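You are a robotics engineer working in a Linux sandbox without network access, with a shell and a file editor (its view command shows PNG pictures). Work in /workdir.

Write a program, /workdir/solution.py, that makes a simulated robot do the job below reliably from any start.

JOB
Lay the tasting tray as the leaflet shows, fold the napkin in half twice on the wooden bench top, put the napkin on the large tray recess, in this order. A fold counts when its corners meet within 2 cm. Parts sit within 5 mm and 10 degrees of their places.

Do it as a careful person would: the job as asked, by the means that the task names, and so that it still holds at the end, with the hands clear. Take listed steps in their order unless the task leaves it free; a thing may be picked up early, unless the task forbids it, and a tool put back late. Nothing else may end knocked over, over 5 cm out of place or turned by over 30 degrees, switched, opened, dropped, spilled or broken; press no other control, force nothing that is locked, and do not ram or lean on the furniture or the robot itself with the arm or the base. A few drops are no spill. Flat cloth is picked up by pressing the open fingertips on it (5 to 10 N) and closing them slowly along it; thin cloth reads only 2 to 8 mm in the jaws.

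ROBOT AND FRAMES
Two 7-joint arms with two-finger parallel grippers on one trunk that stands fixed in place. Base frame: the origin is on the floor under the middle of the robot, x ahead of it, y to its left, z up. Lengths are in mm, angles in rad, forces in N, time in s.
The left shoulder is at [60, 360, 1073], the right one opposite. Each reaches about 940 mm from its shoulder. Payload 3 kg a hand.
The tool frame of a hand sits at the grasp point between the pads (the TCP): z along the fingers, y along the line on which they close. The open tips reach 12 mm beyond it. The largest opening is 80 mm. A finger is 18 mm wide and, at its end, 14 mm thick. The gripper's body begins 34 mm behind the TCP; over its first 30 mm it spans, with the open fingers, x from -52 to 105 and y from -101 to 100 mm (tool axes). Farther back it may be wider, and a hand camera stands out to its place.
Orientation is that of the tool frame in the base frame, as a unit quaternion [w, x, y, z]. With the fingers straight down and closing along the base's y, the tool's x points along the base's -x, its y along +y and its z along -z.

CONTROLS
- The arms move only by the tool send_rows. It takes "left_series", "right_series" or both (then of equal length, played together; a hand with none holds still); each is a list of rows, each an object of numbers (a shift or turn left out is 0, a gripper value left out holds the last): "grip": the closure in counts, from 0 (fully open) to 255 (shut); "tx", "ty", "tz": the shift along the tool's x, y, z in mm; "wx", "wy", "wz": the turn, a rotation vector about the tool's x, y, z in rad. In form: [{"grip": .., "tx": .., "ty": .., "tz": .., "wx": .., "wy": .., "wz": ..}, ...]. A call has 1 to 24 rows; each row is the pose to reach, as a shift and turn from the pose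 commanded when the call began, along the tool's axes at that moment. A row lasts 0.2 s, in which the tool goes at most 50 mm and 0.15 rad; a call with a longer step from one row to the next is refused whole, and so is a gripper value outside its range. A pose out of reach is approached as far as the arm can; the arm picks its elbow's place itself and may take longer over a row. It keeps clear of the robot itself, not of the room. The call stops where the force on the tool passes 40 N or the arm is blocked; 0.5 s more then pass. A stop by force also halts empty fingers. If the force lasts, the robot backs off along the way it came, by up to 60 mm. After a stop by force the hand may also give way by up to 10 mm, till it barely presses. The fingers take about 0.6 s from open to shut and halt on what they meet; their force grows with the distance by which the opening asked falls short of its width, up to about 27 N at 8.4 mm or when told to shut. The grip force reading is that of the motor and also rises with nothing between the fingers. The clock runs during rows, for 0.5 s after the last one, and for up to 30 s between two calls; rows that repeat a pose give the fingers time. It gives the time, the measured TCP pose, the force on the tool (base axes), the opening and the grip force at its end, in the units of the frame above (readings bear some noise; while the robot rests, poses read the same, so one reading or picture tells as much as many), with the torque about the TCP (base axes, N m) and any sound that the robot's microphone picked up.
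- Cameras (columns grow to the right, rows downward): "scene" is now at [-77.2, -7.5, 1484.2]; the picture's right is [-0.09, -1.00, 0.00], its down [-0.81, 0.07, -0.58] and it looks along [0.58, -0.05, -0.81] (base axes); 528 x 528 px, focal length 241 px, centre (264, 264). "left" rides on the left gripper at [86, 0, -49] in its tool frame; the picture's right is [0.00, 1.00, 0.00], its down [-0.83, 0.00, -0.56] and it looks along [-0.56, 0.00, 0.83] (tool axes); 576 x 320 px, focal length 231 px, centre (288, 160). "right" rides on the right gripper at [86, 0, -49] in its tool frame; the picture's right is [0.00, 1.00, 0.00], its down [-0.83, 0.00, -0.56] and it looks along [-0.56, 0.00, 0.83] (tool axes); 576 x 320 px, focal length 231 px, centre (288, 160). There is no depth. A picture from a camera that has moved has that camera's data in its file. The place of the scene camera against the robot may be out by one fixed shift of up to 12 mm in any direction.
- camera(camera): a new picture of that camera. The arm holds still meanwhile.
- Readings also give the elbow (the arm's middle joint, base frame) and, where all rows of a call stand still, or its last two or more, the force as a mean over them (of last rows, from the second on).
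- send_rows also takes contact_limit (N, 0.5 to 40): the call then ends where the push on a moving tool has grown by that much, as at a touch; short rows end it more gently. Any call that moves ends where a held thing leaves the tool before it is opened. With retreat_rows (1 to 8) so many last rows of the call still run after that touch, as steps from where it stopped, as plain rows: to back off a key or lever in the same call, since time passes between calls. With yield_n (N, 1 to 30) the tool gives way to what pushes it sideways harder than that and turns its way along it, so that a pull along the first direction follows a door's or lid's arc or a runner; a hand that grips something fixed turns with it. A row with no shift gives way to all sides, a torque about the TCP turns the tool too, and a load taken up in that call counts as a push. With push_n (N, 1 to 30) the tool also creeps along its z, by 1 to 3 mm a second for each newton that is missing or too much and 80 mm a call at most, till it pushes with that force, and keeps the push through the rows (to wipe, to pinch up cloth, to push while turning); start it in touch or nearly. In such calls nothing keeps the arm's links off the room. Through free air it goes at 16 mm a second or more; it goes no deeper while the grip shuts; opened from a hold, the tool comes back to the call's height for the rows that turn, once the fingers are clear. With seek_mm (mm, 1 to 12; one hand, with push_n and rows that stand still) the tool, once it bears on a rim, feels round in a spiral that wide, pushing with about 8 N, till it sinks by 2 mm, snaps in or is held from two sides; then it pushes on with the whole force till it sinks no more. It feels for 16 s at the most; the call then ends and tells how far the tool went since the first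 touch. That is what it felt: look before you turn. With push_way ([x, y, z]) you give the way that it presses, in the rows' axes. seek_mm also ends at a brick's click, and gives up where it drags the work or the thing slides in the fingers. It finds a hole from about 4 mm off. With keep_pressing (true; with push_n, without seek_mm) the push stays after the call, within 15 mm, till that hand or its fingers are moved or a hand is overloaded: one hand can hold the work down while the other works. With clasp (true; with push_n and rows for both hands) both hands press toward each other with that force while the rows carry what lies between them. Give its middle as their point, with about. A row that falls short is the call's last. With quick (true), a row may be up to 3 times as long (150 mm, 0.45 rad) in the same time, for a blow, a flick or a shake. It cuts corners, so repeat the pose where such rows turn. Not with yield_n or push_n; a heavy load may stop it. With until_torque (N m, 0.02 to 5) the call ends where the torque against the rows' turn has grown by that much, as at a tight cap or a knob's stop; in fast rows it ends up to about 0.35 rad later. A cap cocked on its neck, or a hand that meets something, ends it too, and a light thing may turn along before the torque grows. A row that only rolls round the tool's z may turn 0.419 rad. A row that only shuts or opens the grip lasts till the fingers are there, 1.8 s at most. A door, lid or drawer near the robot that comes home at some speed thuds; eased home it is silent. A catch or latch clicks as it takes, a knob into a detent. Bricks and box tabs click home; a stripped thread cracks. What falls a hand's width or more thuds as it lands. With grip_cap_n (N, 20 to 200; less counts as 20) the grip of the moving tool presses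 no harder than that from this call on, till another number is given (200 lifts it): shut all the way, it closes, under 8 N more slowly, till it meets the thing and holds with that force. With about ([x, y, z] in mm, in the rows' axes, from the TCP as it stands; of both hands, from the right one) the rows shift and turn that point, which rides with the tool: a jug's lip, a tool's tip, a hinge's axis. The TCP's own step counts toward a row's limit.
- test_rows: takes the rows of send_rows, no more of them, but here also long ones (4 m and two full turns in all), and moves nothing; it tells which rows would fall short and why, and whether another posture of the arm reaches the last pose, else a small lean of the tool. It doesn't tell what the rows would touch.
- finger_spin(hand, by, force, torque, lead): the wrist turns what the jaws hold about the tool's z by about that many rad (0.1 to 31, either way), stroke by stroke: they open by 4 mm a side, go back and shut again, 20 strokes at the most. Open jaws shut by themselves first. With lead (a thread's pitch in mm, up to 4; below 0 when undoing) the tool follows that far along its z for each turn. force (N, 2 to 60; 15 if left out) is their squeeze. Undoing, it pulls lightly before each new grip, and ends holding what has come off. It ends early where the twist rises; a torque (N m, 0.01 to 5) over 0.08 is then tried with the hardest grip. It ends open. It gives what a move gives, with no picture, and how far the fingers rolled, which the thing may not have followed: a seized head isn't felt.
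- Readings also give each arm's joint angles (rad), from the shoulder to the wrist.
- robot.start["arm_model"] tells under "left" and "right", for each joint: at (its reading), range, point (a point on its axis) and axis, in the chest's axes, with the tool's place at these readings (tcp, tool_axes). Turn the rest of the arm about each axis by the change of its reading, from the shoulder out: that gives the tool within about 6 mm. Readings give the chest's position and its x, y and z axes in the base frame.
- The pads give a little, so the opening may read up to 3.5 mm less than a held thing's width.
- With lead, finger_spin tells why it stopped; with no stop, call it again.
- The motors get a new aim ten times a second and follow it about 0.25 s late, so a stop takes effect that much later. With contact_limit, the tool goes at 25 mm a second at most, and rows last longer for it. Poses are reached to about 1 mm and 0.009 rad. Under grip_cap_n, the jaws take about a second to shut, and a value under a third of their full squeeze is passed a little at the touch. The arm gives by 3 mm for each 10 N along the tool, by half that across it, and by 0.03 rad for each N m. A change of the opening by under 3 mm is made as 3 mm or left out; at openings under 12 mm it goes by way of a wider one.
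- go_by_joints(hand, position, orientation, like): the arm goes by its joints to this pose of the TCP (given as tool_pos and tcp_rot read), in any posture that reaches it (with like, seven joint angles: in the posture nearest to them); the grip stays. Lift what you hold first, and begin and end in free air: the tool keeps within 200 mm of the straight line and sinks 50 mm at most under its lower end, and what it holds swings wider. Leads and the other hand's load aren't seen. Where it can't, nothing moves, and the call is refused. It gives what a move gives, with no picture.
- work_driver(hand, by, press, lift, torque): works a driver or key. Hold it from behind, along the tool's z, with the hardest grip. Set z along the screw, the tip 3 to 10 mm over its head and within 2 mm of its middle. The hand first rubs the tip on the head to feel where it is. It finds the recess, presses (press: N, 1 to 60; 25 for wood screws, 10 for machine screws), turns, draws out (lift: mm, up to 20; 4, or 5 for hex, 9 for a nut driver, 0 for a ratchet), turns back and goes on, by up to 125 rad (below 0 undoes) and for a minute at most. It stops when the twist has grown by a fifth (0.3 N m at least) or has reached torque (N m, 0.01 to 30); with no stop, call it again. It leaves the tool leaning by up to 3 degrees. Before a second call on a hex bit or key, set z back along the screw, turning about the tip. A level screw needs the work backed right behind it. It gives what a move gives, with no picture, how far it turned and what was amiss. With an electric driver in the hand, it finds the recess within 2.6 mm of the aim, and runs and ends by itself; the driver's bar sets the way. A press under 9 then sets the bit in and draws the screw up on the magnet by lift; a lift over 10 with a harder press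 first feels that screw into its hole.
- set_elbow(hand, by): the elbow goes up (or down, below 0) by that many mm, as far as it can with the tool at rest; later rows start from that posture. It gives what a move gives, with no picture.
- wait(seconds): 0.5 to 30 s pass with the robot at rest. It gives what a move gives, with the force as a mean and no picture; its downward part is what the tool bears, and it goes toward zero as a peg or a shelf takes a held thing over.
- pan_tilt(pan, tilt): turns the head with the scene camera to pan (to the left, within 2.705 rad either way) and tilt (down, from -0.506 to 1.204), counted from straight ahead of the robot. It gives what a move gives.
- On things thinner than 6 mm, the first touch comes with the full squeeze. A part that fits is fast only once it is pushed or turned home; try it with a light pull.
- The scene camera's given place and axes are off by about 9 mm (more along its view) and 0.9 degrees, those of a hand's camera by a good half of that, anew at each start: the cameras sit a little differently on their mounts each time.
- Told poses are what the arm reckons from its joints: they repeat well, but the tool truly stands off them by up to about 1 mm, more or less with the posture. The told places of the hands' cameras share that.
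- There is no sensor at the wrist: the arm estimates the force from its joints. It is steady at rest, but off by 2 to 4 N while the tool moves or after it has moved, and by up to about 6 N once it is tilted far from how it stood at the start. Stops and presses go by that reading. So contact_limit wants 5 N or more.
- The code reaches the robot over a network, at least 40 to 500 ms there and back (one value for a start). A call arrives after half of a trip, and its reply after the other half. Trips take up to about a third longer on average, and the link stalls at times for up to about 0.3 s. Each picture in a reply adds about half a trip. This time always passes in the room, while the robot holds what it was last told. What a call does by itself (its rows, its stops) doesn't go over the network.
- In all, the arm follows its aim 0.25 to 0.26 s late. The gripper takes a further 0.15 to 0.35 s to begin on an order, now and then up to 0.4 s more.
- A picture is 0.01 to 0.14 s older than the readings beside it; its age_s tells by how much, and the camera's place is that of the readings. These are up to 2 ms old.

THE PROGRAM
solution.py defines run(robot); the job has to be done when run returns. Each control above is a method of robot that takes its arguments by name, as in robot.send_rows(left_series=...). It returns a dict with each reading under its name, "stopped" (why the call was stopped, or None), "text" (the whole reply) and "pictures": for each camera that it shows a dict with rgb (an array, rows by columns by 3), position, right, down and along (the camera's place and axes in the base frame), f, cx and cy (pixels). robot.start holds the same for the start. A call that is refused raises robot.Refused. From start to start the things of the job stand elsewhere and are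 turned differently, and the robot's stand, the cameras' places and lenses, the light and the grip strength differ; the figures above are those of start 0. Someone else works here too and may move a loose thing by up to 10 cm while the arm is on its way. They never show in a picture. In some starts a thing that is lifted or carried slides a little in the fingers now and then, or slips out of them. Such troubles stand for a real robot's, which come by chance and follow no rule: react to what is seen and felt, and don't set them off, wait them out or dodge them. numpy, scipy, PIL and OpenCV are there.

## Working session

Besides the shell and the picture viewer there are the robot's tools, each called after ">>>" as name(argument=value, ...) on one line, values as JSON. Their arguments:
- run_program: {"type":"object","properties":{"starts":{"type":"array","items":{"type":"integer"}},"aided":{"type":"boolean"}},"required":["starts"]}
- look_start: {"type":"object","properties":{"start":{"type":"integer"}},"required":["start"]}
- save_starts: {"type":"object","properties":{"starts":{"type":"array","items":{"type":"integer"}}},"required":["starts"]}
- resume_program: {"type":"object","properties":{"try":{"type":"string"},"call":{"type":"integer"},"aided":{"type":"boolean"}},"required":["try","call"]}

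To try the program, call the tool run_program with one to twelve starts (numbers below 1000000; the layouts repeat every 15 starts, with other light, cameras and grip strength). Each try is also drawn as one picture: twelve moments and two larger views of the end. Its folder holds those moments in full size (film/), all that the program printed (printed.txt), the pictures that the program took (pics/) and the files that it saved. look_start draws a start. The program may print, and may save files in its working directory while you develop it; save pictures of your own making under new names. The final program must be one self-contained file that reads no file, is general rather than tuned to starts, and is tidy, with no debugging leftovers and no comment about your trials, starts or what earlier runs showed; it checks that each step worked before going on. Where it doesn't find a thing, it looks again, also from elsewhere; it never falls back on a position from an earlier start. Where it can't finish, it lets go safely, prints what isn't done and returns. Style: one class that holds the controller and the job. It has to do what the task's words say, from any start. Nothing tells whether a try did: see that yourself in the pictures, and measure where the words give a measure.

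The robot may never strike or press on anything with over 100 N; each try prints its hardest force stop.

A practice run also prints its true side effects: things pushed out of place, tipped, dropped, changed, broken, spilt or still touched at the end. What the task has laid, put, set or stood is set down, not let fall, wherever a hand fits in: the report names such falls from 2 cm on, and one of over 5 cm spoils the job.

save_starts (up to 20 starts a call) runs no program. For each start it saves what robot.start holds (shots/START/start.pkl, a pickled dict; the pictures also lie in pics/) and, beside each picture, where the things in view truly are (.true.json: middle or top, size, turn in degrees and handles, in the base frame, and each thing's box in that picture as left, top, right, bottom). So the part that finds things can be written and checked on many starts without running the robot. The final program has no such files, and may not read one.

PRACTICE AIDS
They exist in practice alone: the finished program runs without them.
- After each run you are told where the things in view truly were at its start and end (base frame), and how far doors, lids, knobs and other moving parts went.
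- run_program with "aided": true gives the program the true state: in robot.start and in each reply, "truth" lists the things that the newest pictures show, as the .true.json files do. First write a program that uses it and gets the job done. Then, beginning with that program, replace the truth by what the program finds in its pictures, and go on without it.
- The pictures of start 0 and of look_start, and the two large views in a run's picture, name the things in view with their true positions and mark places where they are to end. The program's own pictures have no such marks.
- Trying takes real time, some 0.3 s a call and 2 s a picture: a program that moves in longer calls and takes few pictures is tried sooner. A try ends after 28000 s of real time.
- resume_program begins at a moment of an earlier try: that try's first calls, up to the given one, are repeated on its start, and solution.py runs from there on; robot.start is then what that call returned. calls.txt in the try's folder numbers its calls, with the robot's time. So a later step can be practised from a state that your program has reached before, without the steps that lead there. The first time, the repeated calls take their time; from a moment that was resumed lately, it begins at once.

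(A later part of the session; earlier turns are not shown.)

```bash
cd /workdir/dev; cat p7_fold.py
```

```text
    # ------------------------------------------------------------------ the free bench

    SIDE = 311.0

    def find_brink(self, views):
        """The bench's front edge, or None: the strongest line across the pictures that they all show in the same place."""
        middle = np.round(self.from_tray((-250, 410, 0))[:2])
        cells = self.grid(middle + [-130, -120], middle + [110, 120], 1.0, self.bench)
        steps = np.inf
        for view in views:
            pixels = self.project(view, cells)
            bands = np.median(self.sample(self.tones(view), pixels).reshape(len(cells), -1, 30, 3), 2)
            seen = ndimage.minimum_filter1d(self.sample(view.clear, pixels).reshape(len(cells), -1, 30).min(2), 13, axis=0)
            slopes = ndimage.gaussian_filter1d(bands * [3, 3, 1], 2.0, axis=0, order=1)
            steps = np.minimum(steps, np.linalg.norm(slopes, axis=-1) * (seen > 0.99))
        strength = np.median(ndimage.maximum_filter1d(steps, 9, axis=0), 1)
        if strength.max() < 0.032:
            return None
        first = max(np.argmax(strength > 0.7 * strength.max()) - 4, 0)
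        points = [cells[first + row, 30 * band + 15, :2] for band, row in enumerate(np.argmax(steps[first:first + 20], 0))]
        slope = np.median([(a[0] - b[0]) / (a[1] - b[1]) for a, b in itertools.combinations(points, 2)])
        return Record(origin=np.array([np.median([x + slope * (middle[1] - y) for x, y in points]), middle[1]]),
                      yaw=-np.degrees(np.arctan(slope)))

    def find_lane(self, brink, view):
        """The lane of bare bench, as wide as the napkin, that leads from the front edge past the tray's left end."""
        cells = self.grid(brink.origin + [12, -300], brink.origin + [400, 420], 2.0, self.bench + 2)
        pixels = self.project(view, cells)
        rosy, cool, light = np.moveaxis(self.sample(self.tones(view), pixels), -1, 0)
        napkin = ndimage.binary_opening(self.sample(self.likeness(view, "napkin"), pixels) > 0.3, iterations=3)
        napkin = ndimage.binary_dilation(ndimage.binary_fill_holes(napkin), iterations=14)
        rough = np.abs(light - ndimage.median_filter(light, 15)) > 0.2
        seen = ndimage.binary_erosion(self.sample(view.clear, pixels) > 0.99, iterations=3, border_value=1)
        taken = ((np.abs(rosy) > 0.07) | (np.abs(cool) > 0.13) | rough) & seen & ~napkin
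        labels = ndimage.label(ndimage.binary_closing(taken, iterations=2))[0]
        taken &= (np.bincount(labels.ravel())[labels] > 70) & (labels > 0)
        taken |= (np.abs(self.to_tray(cells)[..., :2]) < self.TRAY_HALF).all(-1)
        along, across = self.on_lane(cells[taken][:, :2], brink).T
        across = across[along < self.SIDE]

        def crowding(shift):
            """The cloth may run over the rim of the low plate on its right, but not over the light things on its left."""
            left, right = (self.SIDE / 2 + 12 - np.abs(across - shift)[side * (across - shift) > 0].min(initial=999)
                           for side in (1, -1))
            return 4 * max(left, 0) + max(right, 0) + 0.02 * shift

        return Record(origin=self.spot(0, min(range(-100, 140, 2), key=crowding), brink), yaw=brink.yaw,
                      others=cKDTree(cells[taken][:, :2]))

    def spot(self, along, across=0.0, lane=None):
        """A point of a lane: along it from the bench's front edge, and to the left of its middle."""
        lane = lane or self.lane
        return lane.origin + along * self.level(lane.yaw) + across * self.level(lane.yaw + 90)

    def on_lane(self, points, lane=None):
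        lane = lane or self.lane
        return (points - lane.origin) @ self.turn("z", lane.yaw)[:2, :2]

    def along(self, stations, span, stances, across=0.0, skew=0.0, step=14.0):
        """Takes both hands through stations (along, height) of the lane, a span apart."""
        self.lead_pair([(self.spot(along, across), height) for along, height in stations], self.lane.yaw + skew, span,
                       stances, step)

    def survey_bench(self):
        """Finds the bench's front edge and the free lane, once the parts have left it."""
        self.take_turn("left")
        self.set_gap("left", 80)
        for back in (0, 50):
            views = [self.look_at("left", self.over_bench(self.from_tray((x - back, 410, 0)), 0), 360, 0, pitch, (0, 10))
                     for x, pitch in ((-230, -28), (-150, -20))]
            brink = all(views) and self.find_brink(views)
            if brink:
                self.lane = self.find_lane(brink, views[1])
                return
        raise self.Trouble("the bench's front edge is not in sight")

    def survey_napkin(self, along):
        """The napkin's whole outline, seen from above with both hands out of the way."""
        self.take_turn("left")
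        self.set_gap("left", 80)
        places = [self.spot(*place) for place in ((along, 0), (130, 90), (260, -150), (110, -150))]
        outline = None
        while places:
            view = self.look_at("left", self.over_bench(places.pop(0), 0), 380, 0, -15, (0, 10, 20))
            if view is None:
                continue
            last, outline = outline, self.napkin_outline(view) or outline
            if outline and (outline.sure.mean() > 0.97 or last):
                break
            if outline:
                places.insert(0, outline.points.mean(0) + [20, 0])
        if outline is None:
            raise self.Trouble("the napkin is not in sight")
        return outline

    # ------------------------------------------------------------------ spreading the napkin

    CORNER_STANCE = (90, 30)

    def rim_hold(self, outline):
        """The aim for the left hand's pinch on the rim, a hand's width from one of the corners: best on a straight edge
        beside a square corner, and clear of other things."""
        holds = []
        for corner, side in itertools.product(self.corners(outline), (-1, 1)):
            flaws = (self.crookedness(outline, corner.index + 8 * side, corner.index + 90 * side)
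                     + abs(corner.opening - 90) / 6 + min(corner.blunt, 12) / 2 + 20 * (not corner.sure))
            holds.append((flaws, self.corner_at(outline, (corner.index + 65 * side) % len(outline.points), (2, 20))))
        for _, hold in sorted(holds, key=lambda entry: entry[0]):
            aim = self.aim_at(hold, (0, 180))
            if (self.lane.others.query(aim[0])[0] > 40 and self.on_lane(aim[0])[0] > 40
                    and self.pinching_pose("left", *aim, self.PINCH_GAP)):
                return aim
        return outline.points.mean(0), (0, -45, -90)

    def hang_up(self, outline):
        """The left hand lifts the napkin by its rim, and the right one takes the corner that then hangs lowest.
        Returns the left hand's stance."""
        if not self.pinch(left=self.rim_hold(outline)):
            raise self.Trouble("the pinch at the napkin's rim caught nothing")
        yaw = float(np.clip(self.yaw_of("left"), -170, 70))
        self.lift_clear("left")
        self.lead(25, left=[((outline.points.mean(0) + self.spot(200)) / 2, 360, yaw), (self.spot(90, -90), 570, yaw)])
        self.call("wait", seconds=1.5)
        self.catch_tip()
        return -yaw, 0

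    def draw_tip(self, span, stance):
        """Draws what hangs between the hands over the bench's front edge, so that its lowest corner lies flat.
        The left hand then lets go."""
        stances = stance, self.CORNER_STANCE
        self.call("wait", seconds=1.0)
        self.along([(-55, 330), (-55, 130), (60, 110)], span, stances, -40, step=18)
        self.along([(265, 110)], span - 5, stances, -50, -8)
        self.lead(left=[(self.spot(290, min(span / 2 - 90, 70)), 40, -stance[0])],
                  right=[(self.spot(238, -95 - span / 2), 68, 82, 15)])
        self.release("left")

    def draw_tail(self, hand):
        """Lets the napkin hang from one hand and draws it over the bench's front edge, so that its lowest corner lies flat."""
        yaw = 60 if hand == "right" else -60
        self.lead(20, **{hand: [(self.spot(along, across), height, yaw) for along, across, height in (
            (40, -20, 470), (-35, 40, 470), (-35, 40, 320), (255, -105, 265))]})

    def take_two_corners(self, outline):
        """Gets two neighbouring corners into the hands and returns the span at which the edge between them is taut.
        The right hand keeps its corner, while the left one moves on to the corner that hangs lowest."""
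        stance = self.hang_up(outline)
        length = self.span()
        self.along([(70, 340)], length - 60, (stance, (80, 75)), -50, step=20)
        self.along([(60, 340)], length - 40, (stance, self.CORNER_STANCE), -50)
        span = self.stretch(length + 50)
        for _ in range(4):
            if span > 315:
                self.draw_tip(span, stance)
                self.take_corner(self.spot(95, -40))
            else:
                self.along([(70, 470)], min(span, 220), (stance, self.CORNER_STANCE), 50, step=20)
                self.release("left", gap=60)
                self.park("left")
                self.draw_tail("right")
                self.lead(right=[(self.spot(245, -270), 100, 82, 15)])
                self.take_corner(self.spot(60, -20))
            stance = (70, 0)
            self.lift_clear(*self.HANDS)
            self.along([(150, 260), (60, 340)], 222, (stance, self.CORNER_STANCE), -50, step=18)
            span = self.stretch(450)
            if 225 < span < 310 and self.gap("left") <= self.ONE_LAYER:
                return span
        raise self.Trouble("no two neighbouring corners were caught")

    def spread_napkin(self, outline):
        """Opens the napkin and draws it over the bench's front edge, which smooths it, till it lies on the lane."""
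        span = self.take_two_corners(outline)
        stances = (60, 15), (90, 25)
        self.along([(-65, 330)], span, stances, 10, step=18)
        self.call("wait", seconds=1.0)
        # The right hand has the deeper hold, so it keeps behind.
        self.along([(-65, 170), (80, 170), (185, 150), (245, 50)], span, stances, 10, -6)
        self.shed(*self.HANDS)

    def put_napkin_down(self):
        """Gives up any hold on the napkin, and not before it lies on the bench."""
        holders = [hand for hand in self.HANDS if self.has_cloth(hand)]
        if holders and max(self.pose(hand)[0][2] for hand in holders) > self.bench + 100:
            holder = holders[0]
            self.release(*(hand for hand in self.HANDS if hand != holder), gap=60)
            self.take_turn(holder)
            if self.pose(holder)[0][2] < self.bench + 300:
                self.line(holder, self.over_bench(self.pose(holder)[0], 300))
            self.jump(holder, *self.reaching(holder, self.over_bench(self.spot(60, -20), 470), 0))
            try:
                self.draw_tail(holder)
            except self.Trouble:
                self.line(holder, self.over_bench(self.spot(150, -40), 265))
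            self.line(holder, self.over_bench(self.pose(holder)[0] - [20, 0, 0], 60), step=20)
            self.shed(holder)
        elif holders:
            self.shed(*self.HANDS)
        else:
            self.release(*self.HANDS)

    # ------------------------------------------------------------------ folding the napkin

    INSET = 24.0
    HEM = 42.0

    def near_corners(self, outline):
        return [self.farthest_corner(outline, -self.level(self.lane.yaw - 45 * side)) for side in (1, -1)]

    def hem_holds(self, outline):
        """Two points of the top layer just behind the corners nearest to the robot, and the length of cloth between them;
        or None unless a whole edge faces the robot."""
        left, right = self.near_corners(outline)
        frame = self.turn("z", self.heading(left.tip - right.tip) - 90)[:2, :2]
        if abs(np.linalg.norm(left.tip - right.tip) - self.SIDE) > 40 or abs(self.heading(frame[:, 0]) - self.lane.yaw) > 25:
            return None
        along, across = ((outline.points - (left.tip + right.tip) / 2) @ frame).T
        beside = across[np.abs(along - self.HEM) < 20]
        before = along[(np.abs(across) < self.SIDE / 2 - 40) & (along < 100)]
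        if not (len(before) and np.abs(before).max() < 25 and len(beside) and abs(np.ptp(beside) - self.SIDE) < 40):
            return None
        inset = self.INSET + max(np.ptp(beside) - self.SIDE - 3, 0)
        points = [(left.tip + right.tip) / 2 + frame @ [self.HEM + np.percentile(before, 60), side]
                  for side in (beside.max() - inset, beside.min() + inset)]
        return points, max(self.SIDE, np.ptp(beside)) - 2 * inset

    def middle_holds(self, outline):
        """The points inside the middles of the left and the right edge, and the length of cloth between them;
        or None unless the napkin lies spread on the lane."""
        corners, middles = self.near_corners(outline), []
        for corner, side in zip(corners, (1, -1)):
            first, last = sorted(corner.index - side * steps for steps in (10, int(self.SIDE / 2) + 15))
            if not corner.clean or self.crookedness(outline, first, last) > 10:
                return None
            edge = np.take(outline.points, np.arange(first, last), 0, mode="wrap")
            middles.append(edge[np.argmin(np.abs(np.linalg.norm(edge - corner.tip, axis=1) - self.SIDE / 2))])
        near, middle = (np.linalg.norm(a - b) - self.SIDE for a, b in ((corners[0].tip, corners[1].tip), middles))
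        if not (-15 < near < 10 and -25 < middle < 10):
            return None
        inward = self.INSET * self.unit(middles[1] - middles[0])
        return [middles[0] + inward, middles[1] - inward], self.SIDE - 2 * self.INSET

    def lay_by_ridge(self, points, length, height, stations):
        """Pinches a ridge at two points near the side edges, lifts the napkin by it, and draws what then hangs
        over the bench's front edge, through stations (along, height)."""
        slack = length - np.linalg.norm(points[0] - points[1])
        yaw = self.heading(points[1] - points[0])
        fingers = np.outer([-22, 22], self.level(yaw + 90))
        insets = [next((extra for extra in range(0, 30, 2) if self.lane.others.query(
            point + side * extra * self.level(yaw) + fingers)[0].min() > 16), 30) for point, side in zip(points, (1, -1))]
        if not self.pinch(30, **{hand: (point + side * inset * self.level(yaw), (yaw,))
                                 for hand, point, inset, side in zip(self.HANDS, points, insets, (1, -1))}):
            raise self.Trouble("the pinch at the napkin's edge caught nothing")
        span, across = self.span() + slack, (insets[1] - insets[0]) / 2
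        stances = (90, self.pitch_of("left")), (-90, self.pitch_of("right"))
        self.lift_clear(*self.HANDS)
        self.along([(130, height), (stations[0][0], height)], span, stances, across)
        self.call("wait", seconds=1.0)
        self.along(stations, span, stances, across, step=11)
        self.release(*self.HANDS, gap=20)

    def turn_over(self, holds):
        """Lifts the napkin just behind its near edge and lays it out afresh, square on the lane and smooth."""
        self.lay_by_ridge(*holds, 320, [(-65, 170), (60, 170), (152, 150), (236, 48)])

    def first_fold(self, holds):
        """Lifts the napkin by its middle line, and lays the two halves that then hang side by side one upon the other."""
        self.lay_by_ridge(*holds, 200, [(-35, 70), (20, 45), (165, 24)])

    def strip_flaws(self, outline):
        """How far the two layers of the folded strip are shifted along the crease, and how much wider than a half
        it is at each end."""
        shape = self.rectangle(outline)
        along, across = ((outline.points - shape.middle) @ self.turn("z", self.wrap(shape.yaw - 90, 180))[:2, :2]).T
        crease = (along > 0) & (np.abs(across) < 110)
        depth = np.polyval(np.polyfit(across[crease], along[crease], 1), across) - along
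        return np.array([np.ptp(across[depth > 110]) - self.SIDE] + [
            np.percentile(depth[(side * across > 110) & (depth > 110)], 85) - self.SIDE / 2 for side in (1, -1)])

    OVERHANG = 22.0
    GRIP_INSIDE = 54.0
    FLIPPED_WRIST = (0.8, 0.5, -0.2, 2.5, -2.5, 1.1, 1.5)
    SWEEP = ((2, 15, 48), (17, 25, 12), (44, 30, -12), (100, 36, -15), (215, 38, -10))

    def strip_at_brink(self):
        """The strip as it hangs over the bench's front edge, as a lane from that edge along its middle.
        It tells the strip's length on the bench, and how far to the left its open side lies at the edge."""
        view = self.look_at("left", self.over_bench(self.spot(130, -15), 0), 330, 0, -15)
        outline = view and self.napkin_outline(view)
        if not outline:
            raise self.Trouble("the napkin is not in sight")
        inside = outline.points[(outline.points - self.lane.origin) @ self.level(self.lane.yaw) > 8]
        shape = self.rectangle(Record(points=inside, area=outline.area))
        yaw = self.wrap(shape.yaw, 180)
        reach = (shape.middle - self.lane.origin) @ self.level(self.lane.yaw) / np.cos(np.radians(yaw - self.lane.yaw))
        strip = Record(origin=shape.middle - reach * self.level(yaw), yaw=yaw)
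        along, across = self.on_lane(outline.points, strip).T
        strip.side = float(np.median(across[(np.abs(along - max(along.min(), 0) - 10) < 10) & (across > across.max() - 40)]))
        strip.length, strip.far_side = self.far_corner(outline, strip)
        strip.overhang = -float(np.percentile(along[(along < 0) & (across > strip.side - 70)], 25)) if along.min() < -5 else 0.0
        return strip

    def far_corner(self, outline, strip):
        """Where the open corner at a strip's far end lies on the strip's lane."""
        points = self.on_lane(outline.points[outline.sure], strip)
        tip = points[np.argmax(points.sum(1))]
        near = points[np.linalg.norm(points - tip, axis=1) < 22]
        if len(near) < 30 or tip[0] < 200:
            raise self.Trouble("the napkin's far end is not in sight")
        return np.percentile(near, 85, axis=0)

    def slide_to_brink(self, outline):
        """Slides the strip till one end hangs a little over the bench's front edge: not so far that it droops."""
        shape = self.rectangle(outline)
        middle, yaw = shape.middle, self.wrap(shape.yaw - 20, 180) + 20
        if abs(self.wrap(yaw - self.lane.yaw, 180)) > 30:
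            goal = self.spot(235, -10)
            self.shove("left", middle, yaw - 90, goal, 0)
            middle = goal
        for _ in range(3):
            self.shove("left", middle - 50 * self.level(yaw), yaw - 90,
                       self.spot(self.SIDE / 2 - self.OVERHANG - 50, -15), self.lane.yaw - yaw)
            strip = self.strip_at_brink()
            if abs(self.SIDE - strip.length - self.OVERHANG) < 4 and abs(strip.yaw - self.lane.yaw) < 4:
                return strip
            middle, yaw = self.spot(strip.length - self.SIDE / 2, 0, strip), strip.yaw
        raise self.Trouble("the napkin could not be slid to the bench's edge")

    def second_fold(self, outline):
        """Takes the overhanging end of the strip by its faces, so that both layers are held, and lays it on the other end."""
        strip = self.slide_to_brink(outline)

        # The wrist comes back from pointing ahead only if the fingers point a little outward of the arm.
        outward = np.clip(28 + self.heading(strip.origin - self.forward("left", self.joints("left"))[2][1, :2]), 0, 18)

        def station(along, height, roll, side=strip.side):
            """The pose with the fingertips there, rolled less if it is out of reach."""
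            tips = self.over_bench(self.spot(along, side - self.GRIP_INSIDE, strip), height)
            rots = [self.facing(strip.yaw - 90, 0, roll + extra) @ self.turn("y", outward) for extra in range(0, 31, 6)]
            poses = [(tips - self.TIP * rot[:, 2], rot) for rot in rots]
            return next((pose for pose in poses if roll > 20 or self.posture("left", *pose) is not None), poses[0])

        self.set_gap("left", 80)
        if not (self.jump("left", *station(-70, 110, 70), self.FLIPPED_WRIST) and self.line("left", *station(-55, -6, 75))
                and self.line("left", *station(5, -6, 75), step=5, contact_limit=8)):
            raise self.Trouble("the left hand was stopped on its way to the bench's edge")
        # The lower finger rises close along the bench's front, so that it gets under all that hangs there.
        self.follow({"left": [(*station(-4 + gap / 7.5, -gap / 14, 75), gap) for gap in (64, 48, 32, 16, 8, 0, 0, 0, 0, 0)]})
        sweep = [station(*values) for values in self.SWEEP]
        if not (self.has_cloth("left") and self.follow({"left": sweep}, step=10) and self.has_cloth("left")):
            raise self.Trouble("the napkin's end did not stay in the fingers")
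        outline = self.napkin_outline(self.shoot("left"))
        if not outline:
            raise self.Trouble("the napkin is not in sight")
        far, side = self.far_corner(outline, strip)
        end = far - strip.overhang - 7
        self.follow({"left": [station(end - 3, 32, -10, side), station(end, 14, -5, side)]}, step=6)
        self.release("left", gap=20)
        self.flatten_corner("left", self.spot(far, side, strip), strip.yaw + 45, -180)

    def flatten_corner(self, hand, tip, way, turn):
        """Strokes a corner that may stand up outwards, just clear of the cloth, and presses it flat."""
        rot = self.facing(way + turn)
        first, last = (self.over_bench(tip - back * self.level(way), self.TIP) for back in (80, 26))
        self.set_gap(hand, 6)
        self.follow({hand: [(first + 45 * self.UP, rot), (first + 11 * self.UP, rot)]}, step=12)
        self.follow({hand: [(last + 9 * self.UP, rot)]}, step=6)
        self.follow({hand: [(last - 5 * self.UP, rot)]}, step=1.6, contact_limit=8)
        self.rise(hand)

    # ------------------------------------------------------------------ putting the napkin on the tray

    def square_at(self, point, hand, yaw, height):
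        """The folded napkin's rectangle, seen from close by."""
        view = self.look_at(hand, self.over_bench(point, height), 250, yaw, -10, (0, 10, 20, 30))
        outline = view and self.napkin_outline(view, height)
        if not outline:
            raise self.Trouble("the napkin is not in sight")
        self.track_tray(view)
        return outline

    def carry_napkin(self, outline):
        """Turns the folded napkin so that its last crease faces the tray, and draws it by that crease into the recess."""
        square = self.rectangle(outline)
        start = self.spot(130, -35)
        self.shove("left", square.middle, -45, start, 90 - self.wrap(square.yaw, 90))
        outline = self.square_at(start, "left", 0, 4)
        square = self.rectangle(outline)
        yaw = self.wrap(square.yaw, 90) - 90
        local = (outline.points - square.middle) @ self.turn("z", yaw)[:2, :2]
        crease = local[np.abs(local[:, 1]) < 12, 0].max()
        self.take_turn("right")
        if not any(self.pinch(36, right=(square.middle + (crease - depth) * self.level(yaw), yaw - np.arange(0, 41, 10)))
                   for depth in (9, 14)):
            raise self.Trouble("the pinch at the folded napkin caught nothing")
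        self.lift_clear("right", height=42)
        self.lead(8, right=[(self.from_tray((x, y, 0)), height, self.tray[3] + turn) for x, y, height, turn in (
            (15, 175, 42, -70), (3, 80, 40, -90), (0, 36, 36, -90))])
        self.unpinch("right", 36, self.TRAY_BASE)

    def centre_napkin(self):
        """Slides the napkin to the middle of the recess and squares it up there."""
        for _ in range(4):
            outline = self.square_at(self.seat_of_napkin(), "right", 0, self.TRAY_BASE + 4)
            square, goal = self.rectangle(outline), self.seat_of_napkin()
            askew = self.wrap(square.yaw - self.tray[3], 90)
            if not self.is_folded(outline, self.SIDE / 2):
                raise self.Trouble("the napkin has come unfolded")
            if np.linalg.norm(goal - square.middle) < 3 and abs(askew) < 5:
                return
            near = -30 * self.level(self.tray[3])
            self.shove("right", square.middle + self.turn("z", askew)[:2, :2] @ near, self.tray[3] + askew / 2, goal + near, -askew,
                       self.TRAY_BASE)
        raise self.Trouble("the napkin is not in the middle of the recess")

    def seat_of_napkin(self):
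        return self.from_tray((*self.HOLLOWS["napkin"][:2], 0))[:2]

    def is_folded(self, outline, long):
        shape = self.rectangle(outline)
        return -14 < shape.long - long < 22 and -14 < shape.short - self.SIDE / 2 < 18 and shape.fill > 0.85

    def is_neat_strip(self, outline, leeway):
        return self.is_folded(outline, self.SIDE) and (self.strip_flaws(outline) < np.array([9, 5, 5]) * leeway).all()

    def do_napkin(self):
        """Works the napkin on, step by step. Each step begins with a look at what the last one has left."""
        for hand in self.HANDS:
            self.set_gap(hand, 80, grip_cap_n=200)
        self.survey_bench()
        state, turns, setbacks = "heap", 0, 0
        for count in range(self.ROUNDS):
            try:
                outline = self.survey_napkin(160 if count else 215)
                if state == "square" and self.is_folded(outline, self.SIDE / 2):
                    self.carry_napkin(outline)
                    return self.centre_napkin()
                if state == "strip" and self.is_neat_strip(outline, 1 + count / 15):
                    self.second_fold(outline)
                    state = "square"
                elif state == "smooth" and (holds := self.middle_holds(outline)):
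                    self.first_fold(holds)
                    state = "strip"
                elif state != "heap" and turns < 4 and (holds := self.hem_holds(outline)):
                    self.turn_over(holds)
                    state, turns = "smooth", turns + 1
                else:
                    state, turns = "heap", 0
                    self.spread_napkin(outline)
                    state = "spread"
                setbacks = 0
            except self.Trouble as trouble:
                self.note(trouble)
                self.put_napkin_down()
                setbacks += 1
                state = state if setbacks < 2 else "heap"
        raise self.Trouble("the napkin could not be folded")

    ROUNDS = 20

    # ------------------------------------------------------------------ the job

    def note(self, trouble):
        print(f"Trying again, as {trouble}.")

    def hands_clear(self):
        """Sets down whatever is still held and takes both hands away from the bench."""
        if self.lane is not None:
            self.put_napkin_down()
        for hand in self.HANDS:
            if self.lane is None and self.tray is not None:
                self.let_go(hand)
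            self.park(hand)

    def work(self):
        steps = ["lay the tray", "fold the napkin and put it in the large recess"]
        try:
            self.lay_tray(self.calibrate())
            steps.pop(0)
            self.do_napkin()
            steps.pop(0)
        except (self.Trouble, self.robot.Refused) as trouble:
            print(f"Not done, as {trouble}: {'; '.join(steps)}.")
        self.hands_clear()
```

```bash
cd /workdir/dev; cat p0_head.py p1_motion.py p6_cloth.py
```

```text
"""Lays the tasting tray, spreads and folds the napkin, and puts it in the large recess.

Lengths are in mm and angles in degrees, in the robot's base frame unless said otherwise.
"""
import itertools
from types import SimpleNamespace as Record

import cv2
import numpy as np
from scipy import ndimage
from scipy.optimize import least_squares
from scipy.spatial import cKDTree
from scipy.spatial.transform import Rotation


class TastingJob:
    """The controller of both arms, what the cameras find, and the steps of the job."""

    class Trouble(Exception):
        """A step did not go as planned."""

    HANDS = ("left", "right")
    UP = np.array([0.0, 0.0, 1.0])
    CAMERA_IN_TOOL = np.array([86.0, 0.0, -49.0])
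    TIP = 12.0
    WRIST_SENSE = {"left": 1, "right": -1}
    EASY_POSTURE = np.array([0.0, 0.2, 0.0, 1.9, 0.0, 1.1, 0.0])

    def __init__(self, robot):
        self.robot = robot
        self.state = robot.start
        self.model = robot.start["arm_model"]
        self.mount = {hand: np.zeros(6) for hand in self.HANDS}
        self.wood = {}
        self.tray = None
        self.loose = {}
        self.laid = {}
        self.lane = None

    # ------------------------------------------------------------------ geometry

    @staticmethod
    def turn(axis, degrees):
        """The rotation matrix about an axis, given as a letter or a vector."""
        axis = np.eye(3)["xyz".index(axis)] if isinstance(axis, str) else np.asarray(axis, float)
        return cv2.Rodrigues(axis / np.linalg.norm(axis) * np.radians(degrees))[0]

    @classmethod
    def facing(cls, yaw=0.0, pitch=0.0, roll=0.0):
        """A tool orientation. At zero the fingers point down and the camera is on the robot's side;
        pitch swings the fingers away from the camera, roll swings them along the closing line."""
        return cls.turn("z", yaw) @ cls.turn("y", -pitch) @ cls.turn("x", roll) @ np.diag([-1.0, 1.0, -1.0])

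    @staticmethod
    def unit(vector):
        vector = np.asarray(vector, float)
        return vector / np.maximum(np.linalg.norm(vector, axis=-1, keepdims=True), 1e-9)

    @staticmethod
    def wrap(degrees, period=360.0):
        return (degrees + period / 2) % period - period / 2

    @staticmethod
    def heading(vector):
        return float(np.degrees(np.arctan2(vector[1], vector[0])))

    # ------------------------------------------------------------------ kinematics

    def forward(self, hand, angles):
        """The tool's pose at these joint angles, and a point and the axis of each joint."""
        arm = self.model[hand]
        rot, shift = np.eye(3), np.array(self.state["chest position"], float)
        points, axes = np.zeros((7, 3)), np.zeros((7, 3))
        for i in range(7):
            point, axis = np.array(arm["point"][i]), np.array(arm["axis"][i])
            points[i], axes[i] = rot @ point + shift, rot @ axis
            rot = rot @ cv2.Rodrigues(axis * (angles[i] - arm["at"][i]))[0]
            shift = points[i] - rot @ point
        return rot @ np.array(arm["tcp"]) + shift, rot @ np.array(arm["tool_axes"]).T, points, axes

    def posture(self, hand, place, rot, seed=None):
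        """Joint angles with the elbow up that reach a pose well inside the limits, or None."""
        low, high = np.array(self.model[hand]["range"]).T + np.array([[0.1], [-0.1]])
        low[3] = 0.62
        if seed is None:
            starts = [np.r_[self.EASY_POSTURE[:6], wrist] for wrist in np.linspace(low[6], high[6], 7)[1::2]]
            starts.sort(key=lambda q: -np.trace(self.forward(hand, q)[1].T @ rot))
        else:
            starts = [np.array(seed, float)]
        pull = np.array([0.0, 0.0, 1.0, 0.0, 0.5, 0.0, 0.0])
        for angles in starts[:2]:
            for step in range(60):
                here, frame, points, axes = self.forward(hand, angles)
                error = np.r_[(place - here) / 300, cv2.Rodrigues(rot @ frame.T)[0].ravel()]
                if step > 12 and np.linalg.norm(error) < 0.002:
                    return angles
                jacobian = np.r_[np.cross(axes, here - points).T / 300, axes.T]
                stuck = ((angles <= low) | (angles >= high)) & ((jacobian.T @ error > 0) == (angles >= high))
                jacobian[:, stuck] = 0
                inverse = jacobian.T @ np.linalg.inv(jacobian @ jacobian.T + 0.002 * np.eye(6))
                change = inverse @ error
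                if step < 12:
                    change -= 0.3 * (np.eye(7) - inverse @ jacobian) @ (pull * angles)
                angles = np.clip(angles + change * min(1.0, 0.5 / (np.abs(change).max() + 1e-9)), low, high)
        return None

    # ------------------------------------------------------------------ moving

    def pose(self, hand):
        w, x, y, z = self.state[hand + "_tcp_rot"]
        return np.array(self.state[hand + "_tool_pos"], float), Rotation.from_quat([x, y, z, w]).as_matrix()

    def gap(self, hand):
        return float(self.state[hand + "_finger_gap"])

    def joints(self, hand):
        return np.array(self.state[hand + "_joint angles"], float)

    def call(self, control, **arguments):
        """Runs a control, keeps its readings and tells whether it ran to its end."""
        self.state = getattr(self.robot, control)(**arguments)
        return not self.state["stopped"]

    @staticmethod
    def counts(gap):
        return float(np.clip(255 * (1 - gap / 80), 0, 255))

    def elbow_drift(self, hand):
        """Along straight moves the elbow drifts to the side, where it may meet the trunk."""
        angles = self.joints(hand)
        return abs(angles[2] * np.sin(angles[1]))

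    def follow(self, paths, step=38.0, swing=0.12, **options):
        """Takes one or both hands through lists of poses, in step with each other, and tells whether they
        got to the end. A pose is (place, orientation) or (place, orientation, finger gap)."""
        trail = {hand: [] for hand in paths}
        last = {hand: self.pose(hand) for hand in paths}
        for poses in zip(*paths.values()):
            legs = {hand: (np.asarray(pose[0], float) - last[hand][0],
                           Rotation.from_matrix(last[hand][1].T @ pose[1]).as_rotvec())
                    for hand, pose in zip(paths, poses)}
            count = 1 + int(max(max(np.linalg.norm(d) / step, np.linalg.norm(w) / swing) for d, w in legs.values()))
            for hand, pose in zip(paths, poses):
                (place, rot), (shift, spin) = last[hand], legs[hand]
                trail[hand] += [(place + shift * t, rot @ cv2.Rodrigues(spin * t)[0], *pose[2:])
                                for t in np.arange(1, count + 1) / count]
                last[hand] = (np.asarray(pose[0], float), pose[1])
        total = len(next(iter(trail.values())))
        for batch in np.array_split(np.arange(total), -(-total // 22)):
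            series = {}
            for hand in paths:
                if not options and self.elbow_drift(hand) > 0.35:
                    self.call("set_elbow", hand=hand, by=150)
                place, rot = self.pose(hand)
                rows = []
                for index in batch:
                    there, frame, *gap = trail[hand][index]
                    values = np.r_[rot.T @ (there - place), Rotation.from_matrix(rot.T @ frame).as_rotvec()]
                    rows.append(dict(zip(("tx", "ty", "tz", "wx", "wy", "wz"), values.tolist())))
                    if gap:
                        rows[-1]["grip"] = self.counts(gap[0])
                series[hand + "_series"] = rows
            if not self.call("send_rows", **series, **options):
                return False
            for hand in paths:
                (place, rot), (there, frame, *_) = self.pose(hand), trail[hand][batch[-1]]
                if np.linalg.norm(there - place) > 10 or Rotation.from_matrix(rot.T @ frame).magnitude() > 0.1:
                    return False
        return True

    def line(self, hand, place, rot=None, **options):
        """A straight move; tells whether it ran to its end."""
        return self.follow({hand: [(place, self.pose(hand)[1] if rot is None else rot)]}, **options)

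    def settle(self, hand, place, rot, within=0.5):
        """Takes out what is left of the error after a move."""
        for _ in range(3):
            here, frame = self.pose(hand)
            if np.linalg.norm(place - here) < within and Rotation.from_matrix(frame.T @ rot).magnitude() < 0.007:
                return
            self.line(hand, place, rot, step=10)

    def set_gap(self, hand, gap, rows=1, **options):
        gaps = np.linspace(self.gap(hand), gap, rows + 1)[1:]
        return self.call("send_rows", **{hand + "_series": [{"grip": self.counts(g)} for g in gaps]}, **options)

    def jump(self, hand, place, rot, seed=None):
        """A move by the joints through free air, into the posture with the elbow up."""
        place = np.asarray(place, float)
        angles = self.posture(hand, place, rot, seed)
        if angles is None:
            return False
        x, y, z, w = Rotation.from_matrix(rot).as_quat().tolist()
        try:
            return self.call("go_by_joints", hand=hand, position=place.tolist(), orientation=[w, x, y, z],
                             like=angles.tolist())
        except self.robot.Refused:
            return False

    def hand_boxes(self, gap):
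        """The fingers, body and camera as boxes (low corner, high corner) in the tool's frame."""
        boxes = [((-52, -101, -140), (45, 101, -34)), ((0, -32, -140), (106, 32, -34))]
        for top, end, thick in ((-6, self.TIP, 14), (-12, -6, 18), (-18, -12, 22), (-34, -18, 30)):
            boxes += [((-10, gap / 2, top), (10, gap / 2 + thick, end)), ((-10, -gap / 2 - thick, top), (10, -gap / 2, end))]
        return np.array(boxes, float)

    def hand_depth(self, rot, gap=80.0, boxes=slice(None)):
        """How far the lowest point of the hand lies below the TCP."""
        low, high = np.moveaxis(self.hand_boxes(gap)[boxes], 1, 0)
        return float(np.maximum(-low * rot[2], -high * rot[2]).sum(1).max())

    def clearance(self, place, rot, gap, points):
        """The least distance from the hand to any of the points; below zero where one is inside it."""
        if len(points) == 0:
            return np.inf
        low, high = np.moveaxis(self.hand_boxes(gap), 1, 0)
        local = ((points - place) @ rot)[:, None]
        outside = np.maximum(low - local, local - high)
        return float((np.linalg.norm(np.maximum(outside, 0), axis=-1) + np.minimum(outside.max(-1), 0)).min())

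    def crowds(self, hand, place, rot):
        """Whether a hand at this pose would come too close to the other one."""
        there, frame = self.pose("right" if hand == "left" else "left")
        points = np.array([point for low, high in self.hand_boxes(80)[:3]
                           for point in itertools.product(*np.linspace(low, high, 5).T)])
        return self.clearance(place, rot, 80, there + points @ frame.T) < 15

    def travel(self, hand, place, rot):
        """Takes an empty hand to a pose, passing above all that stands on the bench."""
        place = np.asarray(place, float)
        if self.posture(hand, place, rot) is None or self.crowds(hand, place, rot):
            return False
        here, frame = self.pose(hand)
        ceiling = (self.bench if self.tray is not None else place[2] - 300) + 85
        floor = ceiling + max(self.hand_depth(rot), self.hand_depth(frame))
        spin = self.posture(hand, place, rot, self.joints(hand))
        near = (spin is not None and np.linalg.norm(place - here) < 250 and self.elbow_drift(hand) < 0.3
                and np.abs(spin - self.joints(hand)).max() < 1.2)
        floor += 0 if near else 35
        above = [np.r_[point[:2], max(point[2], floor)] for point in (here, place)]
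        if near:
            return self.follow({hand: [(above[0], frame), (above[1], rot), (place, rot)]})
        if here[2] < floor - 1:
            self.line(hand, above[0], frame)
        if not self.jump(hand, above[1], rot):
            return False
        return above[1][2] < place[2] + 1 or self.line(hand, place, rot)

    def park(self, hand):
        """Takes a hand out of the other one's way."""
        home = np.array([430.0, 560.0 if hand == "left" else -450.0, 1030.0])
        if np.linalg.norm(self.pose(hand)[0] - home) > 20 and not self.travel(hand, home, self.facing()):
            self.follow({hand: [(np.r_[self.pose(hand)[0][:2], home[2]], self.pose(hand)[1]), (home, self.facing())]})

    def take_turn(self, hand):
        self.park("right" if hand == "left" else "left")

    # ------------------------------------------------------------------ seeing the napkin

    def napkin_outline(self, view, height=2.0):
        """The napkin's outline on the bench, counter-clockwise at every millimetre, and which of its points
        are truly its rim rather than the picture's; or None."""
        low = np.array([480.0, self.tray[1] - 100])
        pixels = self.project(view, self.grid(low, low + [560, 900], 1.0, self.bench + height))
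        seen = self.sample(view.clear, pixels) > 0.99
        cloth = (self.sample(self.likeness(view, "napkin"), pixels) > 0.5) & seen
        cloth = cv2.morphologyEx(cloth.astype(np.uint8), cv2.MORPH_OPEN, np.ones((3, 3), np.uint8))
        cloth = cv2.morphologyEx(cloth, cv2.MORPH_CLOSE, np.ones((5, 5), np.uint8))
        contours = cv2.findContours(cloth, cv2.RETR_EXTERNAL, cv2.CHAIN_APPROX_NONE)[0]
        contour = max(contours, key=cv2.contourArea, default=None)
        if contour is None or cv2.contourArea(contour) < 1500:
            return None
        cells = ndimage.gaussian_filter1d(contour[:, 0, ::-1].astype(float), 1.5, axis=0, mode="wrap")
        run = np.r_[0, np.cumsum(np.linalg.norm(np.diff(cells, axis=0), axis=1))]
        cells = np.stack([np.interp(np.arange(run[-1]), run, column) for column in cells.T], -1)
        inner = ndimage.binary_erosion(seen, iterations=4)
        return Record(points=low + cells, sure=inner[tuple(np.round(cells).astype(int).T)],
                      area=cv2.contourArea(contour))

    def corner_at(self, outline, index, legs=(10, 45)):
        """The corner at an outline's point: its tip, the way into the cloth, its opening angle, and whether
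        it is clean, that is square, sharp and in full view."""
        point = outline.points[index]
        sides = [np.take(outline.points, index + side * np.arange(*legs), 0, mode="wrap") for side in (-1, 1)]
        ways = self.unit([side[len(side) // 2:].mean(0) - side[:len(side) // 2].mean(0) for side in sides])
        opening = (self.heading(ways[0]) - self.heading(ways[1])) % 360
        inward = self.level(self.heading(ways[1]) + opening / 2)
        tip, blunt = point, np.inf
        if 40 < opening < 140:
            meeting = sides[0].mean(0) + ways[0] * np.linalg.solve(ways.T, sides[1].mean(0) - sides[0].mean(0))[0]
            blunt = np.linalg.norm(outline.points - meeting, axis=1).min()
< truncated 1 character >           tip = meeting if blunt < 8 else point
        sure = bool(np.take(outline.sure, index + np.arange(-25, 26), mode="wrap").all())
        return Record(tip=tip, inward=inward, opening=opening, index=index, sure=sure, blunt=blunt,
                      clean=sure and blunt < 8 and 64 < opening < 116)

    def farthest_corner(self, outline, way):
        return self.corner_at(outline, int(np.argmax(outline.points @ np.asarray(way, float)[:2])))

    def corners(self, outline):
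        """All corners that stand out from an outline."""
        ahead, behind = (np.roll(outline.points, shift, 0) - outline.points for shift in (-22, 22))
        sharpness = np.where(ahead[:, 0] * behind[:, 1] > ahead[:, 1] * behind[:, 0],
                             np.linalg.norm(ahead + behind, axis=1), 0)
        peaks = (sharpness == ndimage.maximum_filter1d(sharpness, 35, mode="wrap")) & (sharpness > 16)
        return [self.corner_at(outline, int(index)) for index in np.flatnonzero(peaks)]

    def crookedness(self, outline, first, last):
        """How far a stretch of an outline strays from the straight line between its ends."""
        points = np.take(outline.points, np.arange(min(first, last), max(first, last) + 1), 0, mode="wrap")
        return float(np.abs((points - points[0]) @ self.level(self.heading(points[-1] - points[0]) + 90)).max())

    def rectangle(self, outline):
        """The rectangle round an outline: its middle, its short and long side, the heading of the long one,
        and the share of it that is cloth."""
        middle, sides, angle = cv2.minAreaRect(outline.points.astype(np.float32))
        return Record(middle=np.array(middle), short=min(sides), long=max(sides), fill=outline.area / np.prod(sides),
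                      yaw=angle + 90 * (sides[1] > sides[0]))

    def hanging_shape(self):
        """Points that the lower part of the napkin fills as it hangs from the left hand. The right hand looks at it
        from three sides, from so low that nothing on the bench is behind it."""
        top = self.pose("left")[0]
        axes = [np.arange(*span, 3.0) for span in (top[0] + [-135, 135], top[1] + [-135, 135], (self.bench + 125, top[2] - 110))]
        cells = np.stack(np.meshgrid(*axes, indexing="ij"), -1)
        votes = np.zeros(cells.shape[:3], int)
        self.set_gap("right", 80)
        for yaw in (112, 52, 82):
            view = self.look_at("right", self.over_bench(top, 220), 280, yaw, 70, (0, -8))
            if view is not None:
                pixels = self.project(view, cells)
                cloth = self.sample(cv2.dilate(self.likeness(view, "napkin"), np.ones((3, 3))), pixels) > 0.4
                votes += np.where(cloth, 1, -3) * (self.sample(view.clear, pixels) > 0.99)
        labels, count = ndimage.label(votes >= 2, np.ones((3, 3, 3)))
        sizes = np.bincount(labels.ravel())[1:]
        if not count or sizes.max() < 300:
            raise self.Trouble("the napkin is not seen to hang from the fingers")
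        return cells[labels == 1 + np.argmax(sizes)]

    # ------------------------------------------------------------------ handling cloth

    BODY_HEIGHT = 19.0
    PINCH_DEPTH = 18.0
    PINCH_GAP = 44.0
    ONE_LAYER = 2.7

    def level(self, yaw):
        return self.turn("z", yaw)[:2, 0]

    def over_bench(self, point, height):
        return np.r_[point[:2], self.bench + height]

    def reaching(self, hand, place, yaw, pitch=0.0):
        """A pose with the fingers down, leaning away from the shoulder as far as it takes to get there,
        and raised if the hand would then touch the bench or its body the tray."""
        place = np.array(place, float)
        outward = (place - self.forward(hand, self.joints(hand))[2][1]) * [1, 1, 0]
        for angle in (0, 8, -8, 16, 24, 32, 42, 50):
            rot = self.turn(np.cross(outward, self.UP), angle) @ self.facing(yaw, pitch)
            if self.posture(hand, place + 6 * self.unit(outward), rot) is not None:
                break
        depth = max(self.hand_depth(rot, 0.0) + 3, self.hand_depth(rot, 0.0, slice(2)) + self.BODY_HEIGHT)
        return np.r_[place[:2], max(place[2], self.bench + depth)], rot

    def pinching_pose(self, hand, point, yaws, gap, floor=0.0):
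        """A pose within reach that has both fingertips on the bench around a point, or None. It is the most upright
        one that closes most nearly the way of the first yaw."""
        for pitch, yaw in sorted(itertools.product((0, 7, -7, 14, -14, 22, -22, -30, -35), yaws),
                                 key=lambda pair: abs(pair[0]) + abs(self.wrap(pair[1] - yaws[0], 180))):
            rot = self.facing(yaw, pitch)
            place = self.over_bench(point, floor + self.hand_depth(rot, gap, slice(2, None))) - rot[:, 2] * [8, 8, 0]
            if not self.crowds(hand, place, rot) and all(
                    self.posture(hand, place + shift, rot) is not None for shift in ([3, 0, -6], [0, 0, 60])):
                return place, rot
        return None

    def has_cloth(self, hand):
        return 0.6 < self.gap(hand) < 16 and self.state[hand + "_grasp_force"] > 3

    def touch_down(self, poses):
        """Lowers hands to poses that have their fingertips on the bench, till they feel it."""
        if not self.follow({hand: [(place + 18 * self.UP, rot)] for hand, (place, rot) in poses.items()}, step=12):
            raise self.Trouble("a hand was stopped on its way to the napkin")
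        self.follow({hand: [(place - 6 * self.UP, rot)] for hand, (place, rot) in poses.items()}, step=1.6, contact_limit=6)

    def bear_on(self, gap, floor=0.0, **aims):
        """Sets open fingertips on the cloth. A hand's aim is a point and the yaws that it may take."""
        poses = {hand: self.pinching_pose(hand, *aim, gap, floor) for hand, aim in aims.items()}
        if None in poses.values():
            raise self.Trouble("the napkin is out of reach")
        for hand, (place, rot) in poses.items():
            self.set_gap(hand, gap)
            if not self.travel(hand, place + 50 * self.UP, rot):
                raise self.Trouble("a hand was stopped on its way to the napkin")
        self.touch_down(poses)

    def rise(self, *hands, by=50.0):
        self.follow({hand: [(self.pose(hand)[0] + by * self.UP, self.pose(hand)[1])] for hand in hands}, step=by / 4 + 1)

    def pinch(self, gap=PINCH_GAP, **aims):
        """Presses open fingertips on the cloth, closes them slowly and tells whether they all hold it."""
        self.bear_on(gap, **aims)
        rows = [{}] * 2 + [{"grip": self.counts(g)} for g in np.linspace(gap, 0, int(gap / 6) + 1)]
        self.call("send_rows", **{hand + "_series": rows for hand in aims}, push_n=7)
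        missed = [hand for hand in aims if not self.has_cloth(hand)]
        if missed:
            self.release(*missed)
        return not missed

    def unpinch(self, hand, gap, floor):
        """Opens the fingers slowly while they press on what is below, which smooths out the ridge that they held."""
        place, rot = self.pose(hand)
        self.touch_down({hand: (self.over_bench(place, floor + self.hand_depth(rot, 2.0, slice(2, None))), rot)})
        rows = [{}] * 3 + [{"grip": self.counts(g)} for g in np.linspace(8, gap, 8)] + [{}] * 2
        self.call("send_rows", **{hand + "_series": rows}, push_n=6)
        self.rise(hand)

    def shove(self, hand, point, yaw, goal, turn, floor=0.0):
        """Slides the napkin as a whole under two fingertips, so that a point of it gets to a goal, and turns it."""
        self.bear_on(80, floor, **{hand: (point, (yaw,))})
        (place, rot), middle = self.pose(hand), np.r_[point, 0]
        path = [(middle + share * np.r_[goal - point, 0] + spin @ (place - middle), spin @ rot)
                for share in np.linspace(0, 1, 2 + int(abs(turn) / 30))[1:] for spin in [self.turn("z", share * turn)]]
        done = self.follow({hand: path}, step=8, swing=0.05, push_n=5)
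        self.rise(hand)
        if not done:
            raise self.Trouble("the hand that slid the napkin was stopped")

    def aim_at(self, corner, turns, deeper=0.0):
        """The aim for a pinch whose ridge runs from a point of the outline into the cloth."""
        return corner.tip + (self.PINCH_DEPTH + deeper) * corner.inward, self.heading(corner.inward) + np.array(turns)

    def release(self, *hands, gap=30.0):
        self.call("send_rows", **{hand + "_series": [{"grip": self.counts(max(g, self.gap(hand)))}
                                                     for g in np.linspace(10, gap, 4)] for hand in hands})
        self.rise(*hands)

    def shed(self, *hands):
        """Lets go of cloth that may be draped round a finger, and rises so far that it slides off."""
        self.release(*hands, gap=70)
        self.rise(*hands, by=130)

    def pitch_of(self, hand):
        return self.heading(-self.pose(hand)[1][2, ::-2])

    def yaw_of(self, hand):
        """The hand's yaw, counted on through the range that its wrist turns through."""
        (place, rot), angles = self.pose(hand), self.joints(hand)
        rough = self.heading(place - self.forward(hand, angles)[2][1]) + np.degrees(angles[6]) * self.WRIST_SENSE[hand]
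        return rough + self.wrap(self.heading(rot[:, 1]) - 90 - rough)

    def catch_tip(self):
        """The right hand takes the lowest tip of the napkin that hangs from the left one."""
        for bite in (12, 18, 25):
            shape = self.hanging_shape()
            above = shape[:, 2].min() - self.bench - 215
            if above > 35:
                self.line("left", self.pose("left")[0] - above * self.UP, step=12)
                self.call("wait", seconds=1.0)
                shape = self.hanging_shape()
            lowest = shape[shape[:, 2] < shape[:, 2].min() + 4]
            lowest = lowest[np.argmin(np.linalg.norm(lowest - lowest.mean(0), axis=1))]
            near = shape[(np.abs(shape[:, 2] - lowest[2] - bite) < 7) & (np.linalg.norm(shape - lowest, axis=1) < bite + 22)]
            point = np.r_[near[:, :2].mean(0), lowest[2] + bite]
            above = shape[(shape[:, 2] > point[2]) & (shape[:, 2] < point[2] + 70)][::3]
            poses = [(point + 3 * rot[:, 2], rot) for rot in (self.facing(yaw, 100) for yaw in (70, 85, 58, 100))]
            poses.sort(key=lambda pose: -min(self.clearance(*pose, 80, above), 8) // 4)
            place, rot = next((pose for pose in poses if self.posture("right", *pose) is not None), poses[0])
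            dip = min(35, place[2] - self.bench - self.hand_depth(rot) - 8) * self.UP
            way = [(place - 130 * rot[:, 2] * [1, 1, 0] - dip, rot), (place - 15 * rot[:, 2] * [1, 1, 0] - dip, rot)]
            if self.follow({"right": way}, step=25) and self.line("right", place, rot, step=8):
                self.set_gap("right", 0, rows=6)
                if self.has_cloth("right"):
                    return
                self.set_gap("right", 80)
            self.follow({"right": way[::-1]}, step=25)
        raise self.Trouble("the hanging tip of the napkin was not caught")

    def span(self):
        return float(np.linalg.norm(self.pose("left")[0] - self.pose("right")[0]))

    def stretch(self, most):
        """Takes the left hand away from the right one till the napkin is taut, eases it, and returns the span."""
        (left, rot), right = self.pose("left"), self.pose("right")[0]
        way = self.unit(left - right)
        self.line("left", right + most * way, rot, step=4, contact_limit=6)
        self.line("left", self.pose("left")[0] - 10 * way, rot, step=10)
        return self.span()

    def lead(self, step=18.0, **paths):
        """Takes hands that hold cloth through stations (point, height, yaw and, if wanted, pitch),
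        and sees that they still hold it."""
        done = self.follow({hand: [self.reaching(hand, self.over_bench(point, height), *turns)
                                   for point, height, *turns in path] for hand, path in paths.items()}, step=step)
        if not all(self.has_cloth(hand) for hand in paths):
            raise self.Trouble("the napkin slipped out of the fingers")
        if not done:
            raise self.Trouble("a hand that held the napkin was stopped")

    def lead_pair(self, stations, heading, span, stances, step=18.0):
        """Takes both hands abreast through stations (middle, height). On the way to the first one they swing round
        to this heading and span, and each to its stance: how far it is turned inward, and its pitch."""
        left, right = (self.pose(hand)[0] for hand in self.HANDS)
        last = np.r_[(left + right)[:2] / 2, np.linalg.norm((left - right)[:2]), left[2] - self.bench, right[2] - self.bench,
                     self.wrap(self.heading(left - right) - 90), [self.yaw_of(hand) for hand in self.HANDS],
                     [self.pitch_of(hand) for hand in self.HANDS]]
        (left_splay, left_pitch), (right_splay, right_pitch) = stances
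        paths = {hand: [] for hand in self.HANDS}
        for middle, height in stations:
            goal = np.r_[middle, span, height, height, heading, heading - left_splay, heading + right_splay,
                         left_pitch, right_pitch]
            for values in np.linspace(last, goal, 2 + int(np.abs(goal - last)[5:].max() / 20))[1:]:
                for index, hand in enumerate(self.HANDS):
                    point = values[:2] + (0.5 - index) * values[2] * self.level(values[5] + 90)
                    paths[hand].append((point, *values[[3 + index, 6 + index, 8 + index]]))
            last = goal
        self.lead(step, **paths)

    def lift_clear(self, *hands, height=60.0):
        """Takes hands that have pinched cloth straight up from the bench."""
        places = {hand: self.pose(hand)[0] for hand in hands}
        self.follow({hand: [(self.over_bench(place, max(height, place[2] - self.bench)), self.pose(hand)[1])]
                     for hand, place in places.items()}, step=12)

    def see_corner(self, near):
        """A close look at the corner that points towards the robot."""
        self.set_gap("left", 80)
        for _ in range(2):
            view = self.look_at("left", self.over_bench(near, 0), 230, 0, -15, (0, 10, 20, 30, 40))
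            outline = view and self.napkin_outline(view)
            if not outline:
                break
            corner = self.farthest_corner(outline, [-1, 0])
            if corner.sure:
                return corner
            near = corner.tip
        raise self.Trouble("the napkin's corner is not where it was laid")

    def take_corner(self, near):
        """The left hand pinches the corner that is expected at a place."""
        for deeper in (0, 4):
            corner = self.see_corner(near)
            near = corner.tip
            if self.pinch(left=self.aim_at(corner, (0, -25), deeper)):
                return
        raise self.Trouble("the pinch at a corner caught nothing")
```

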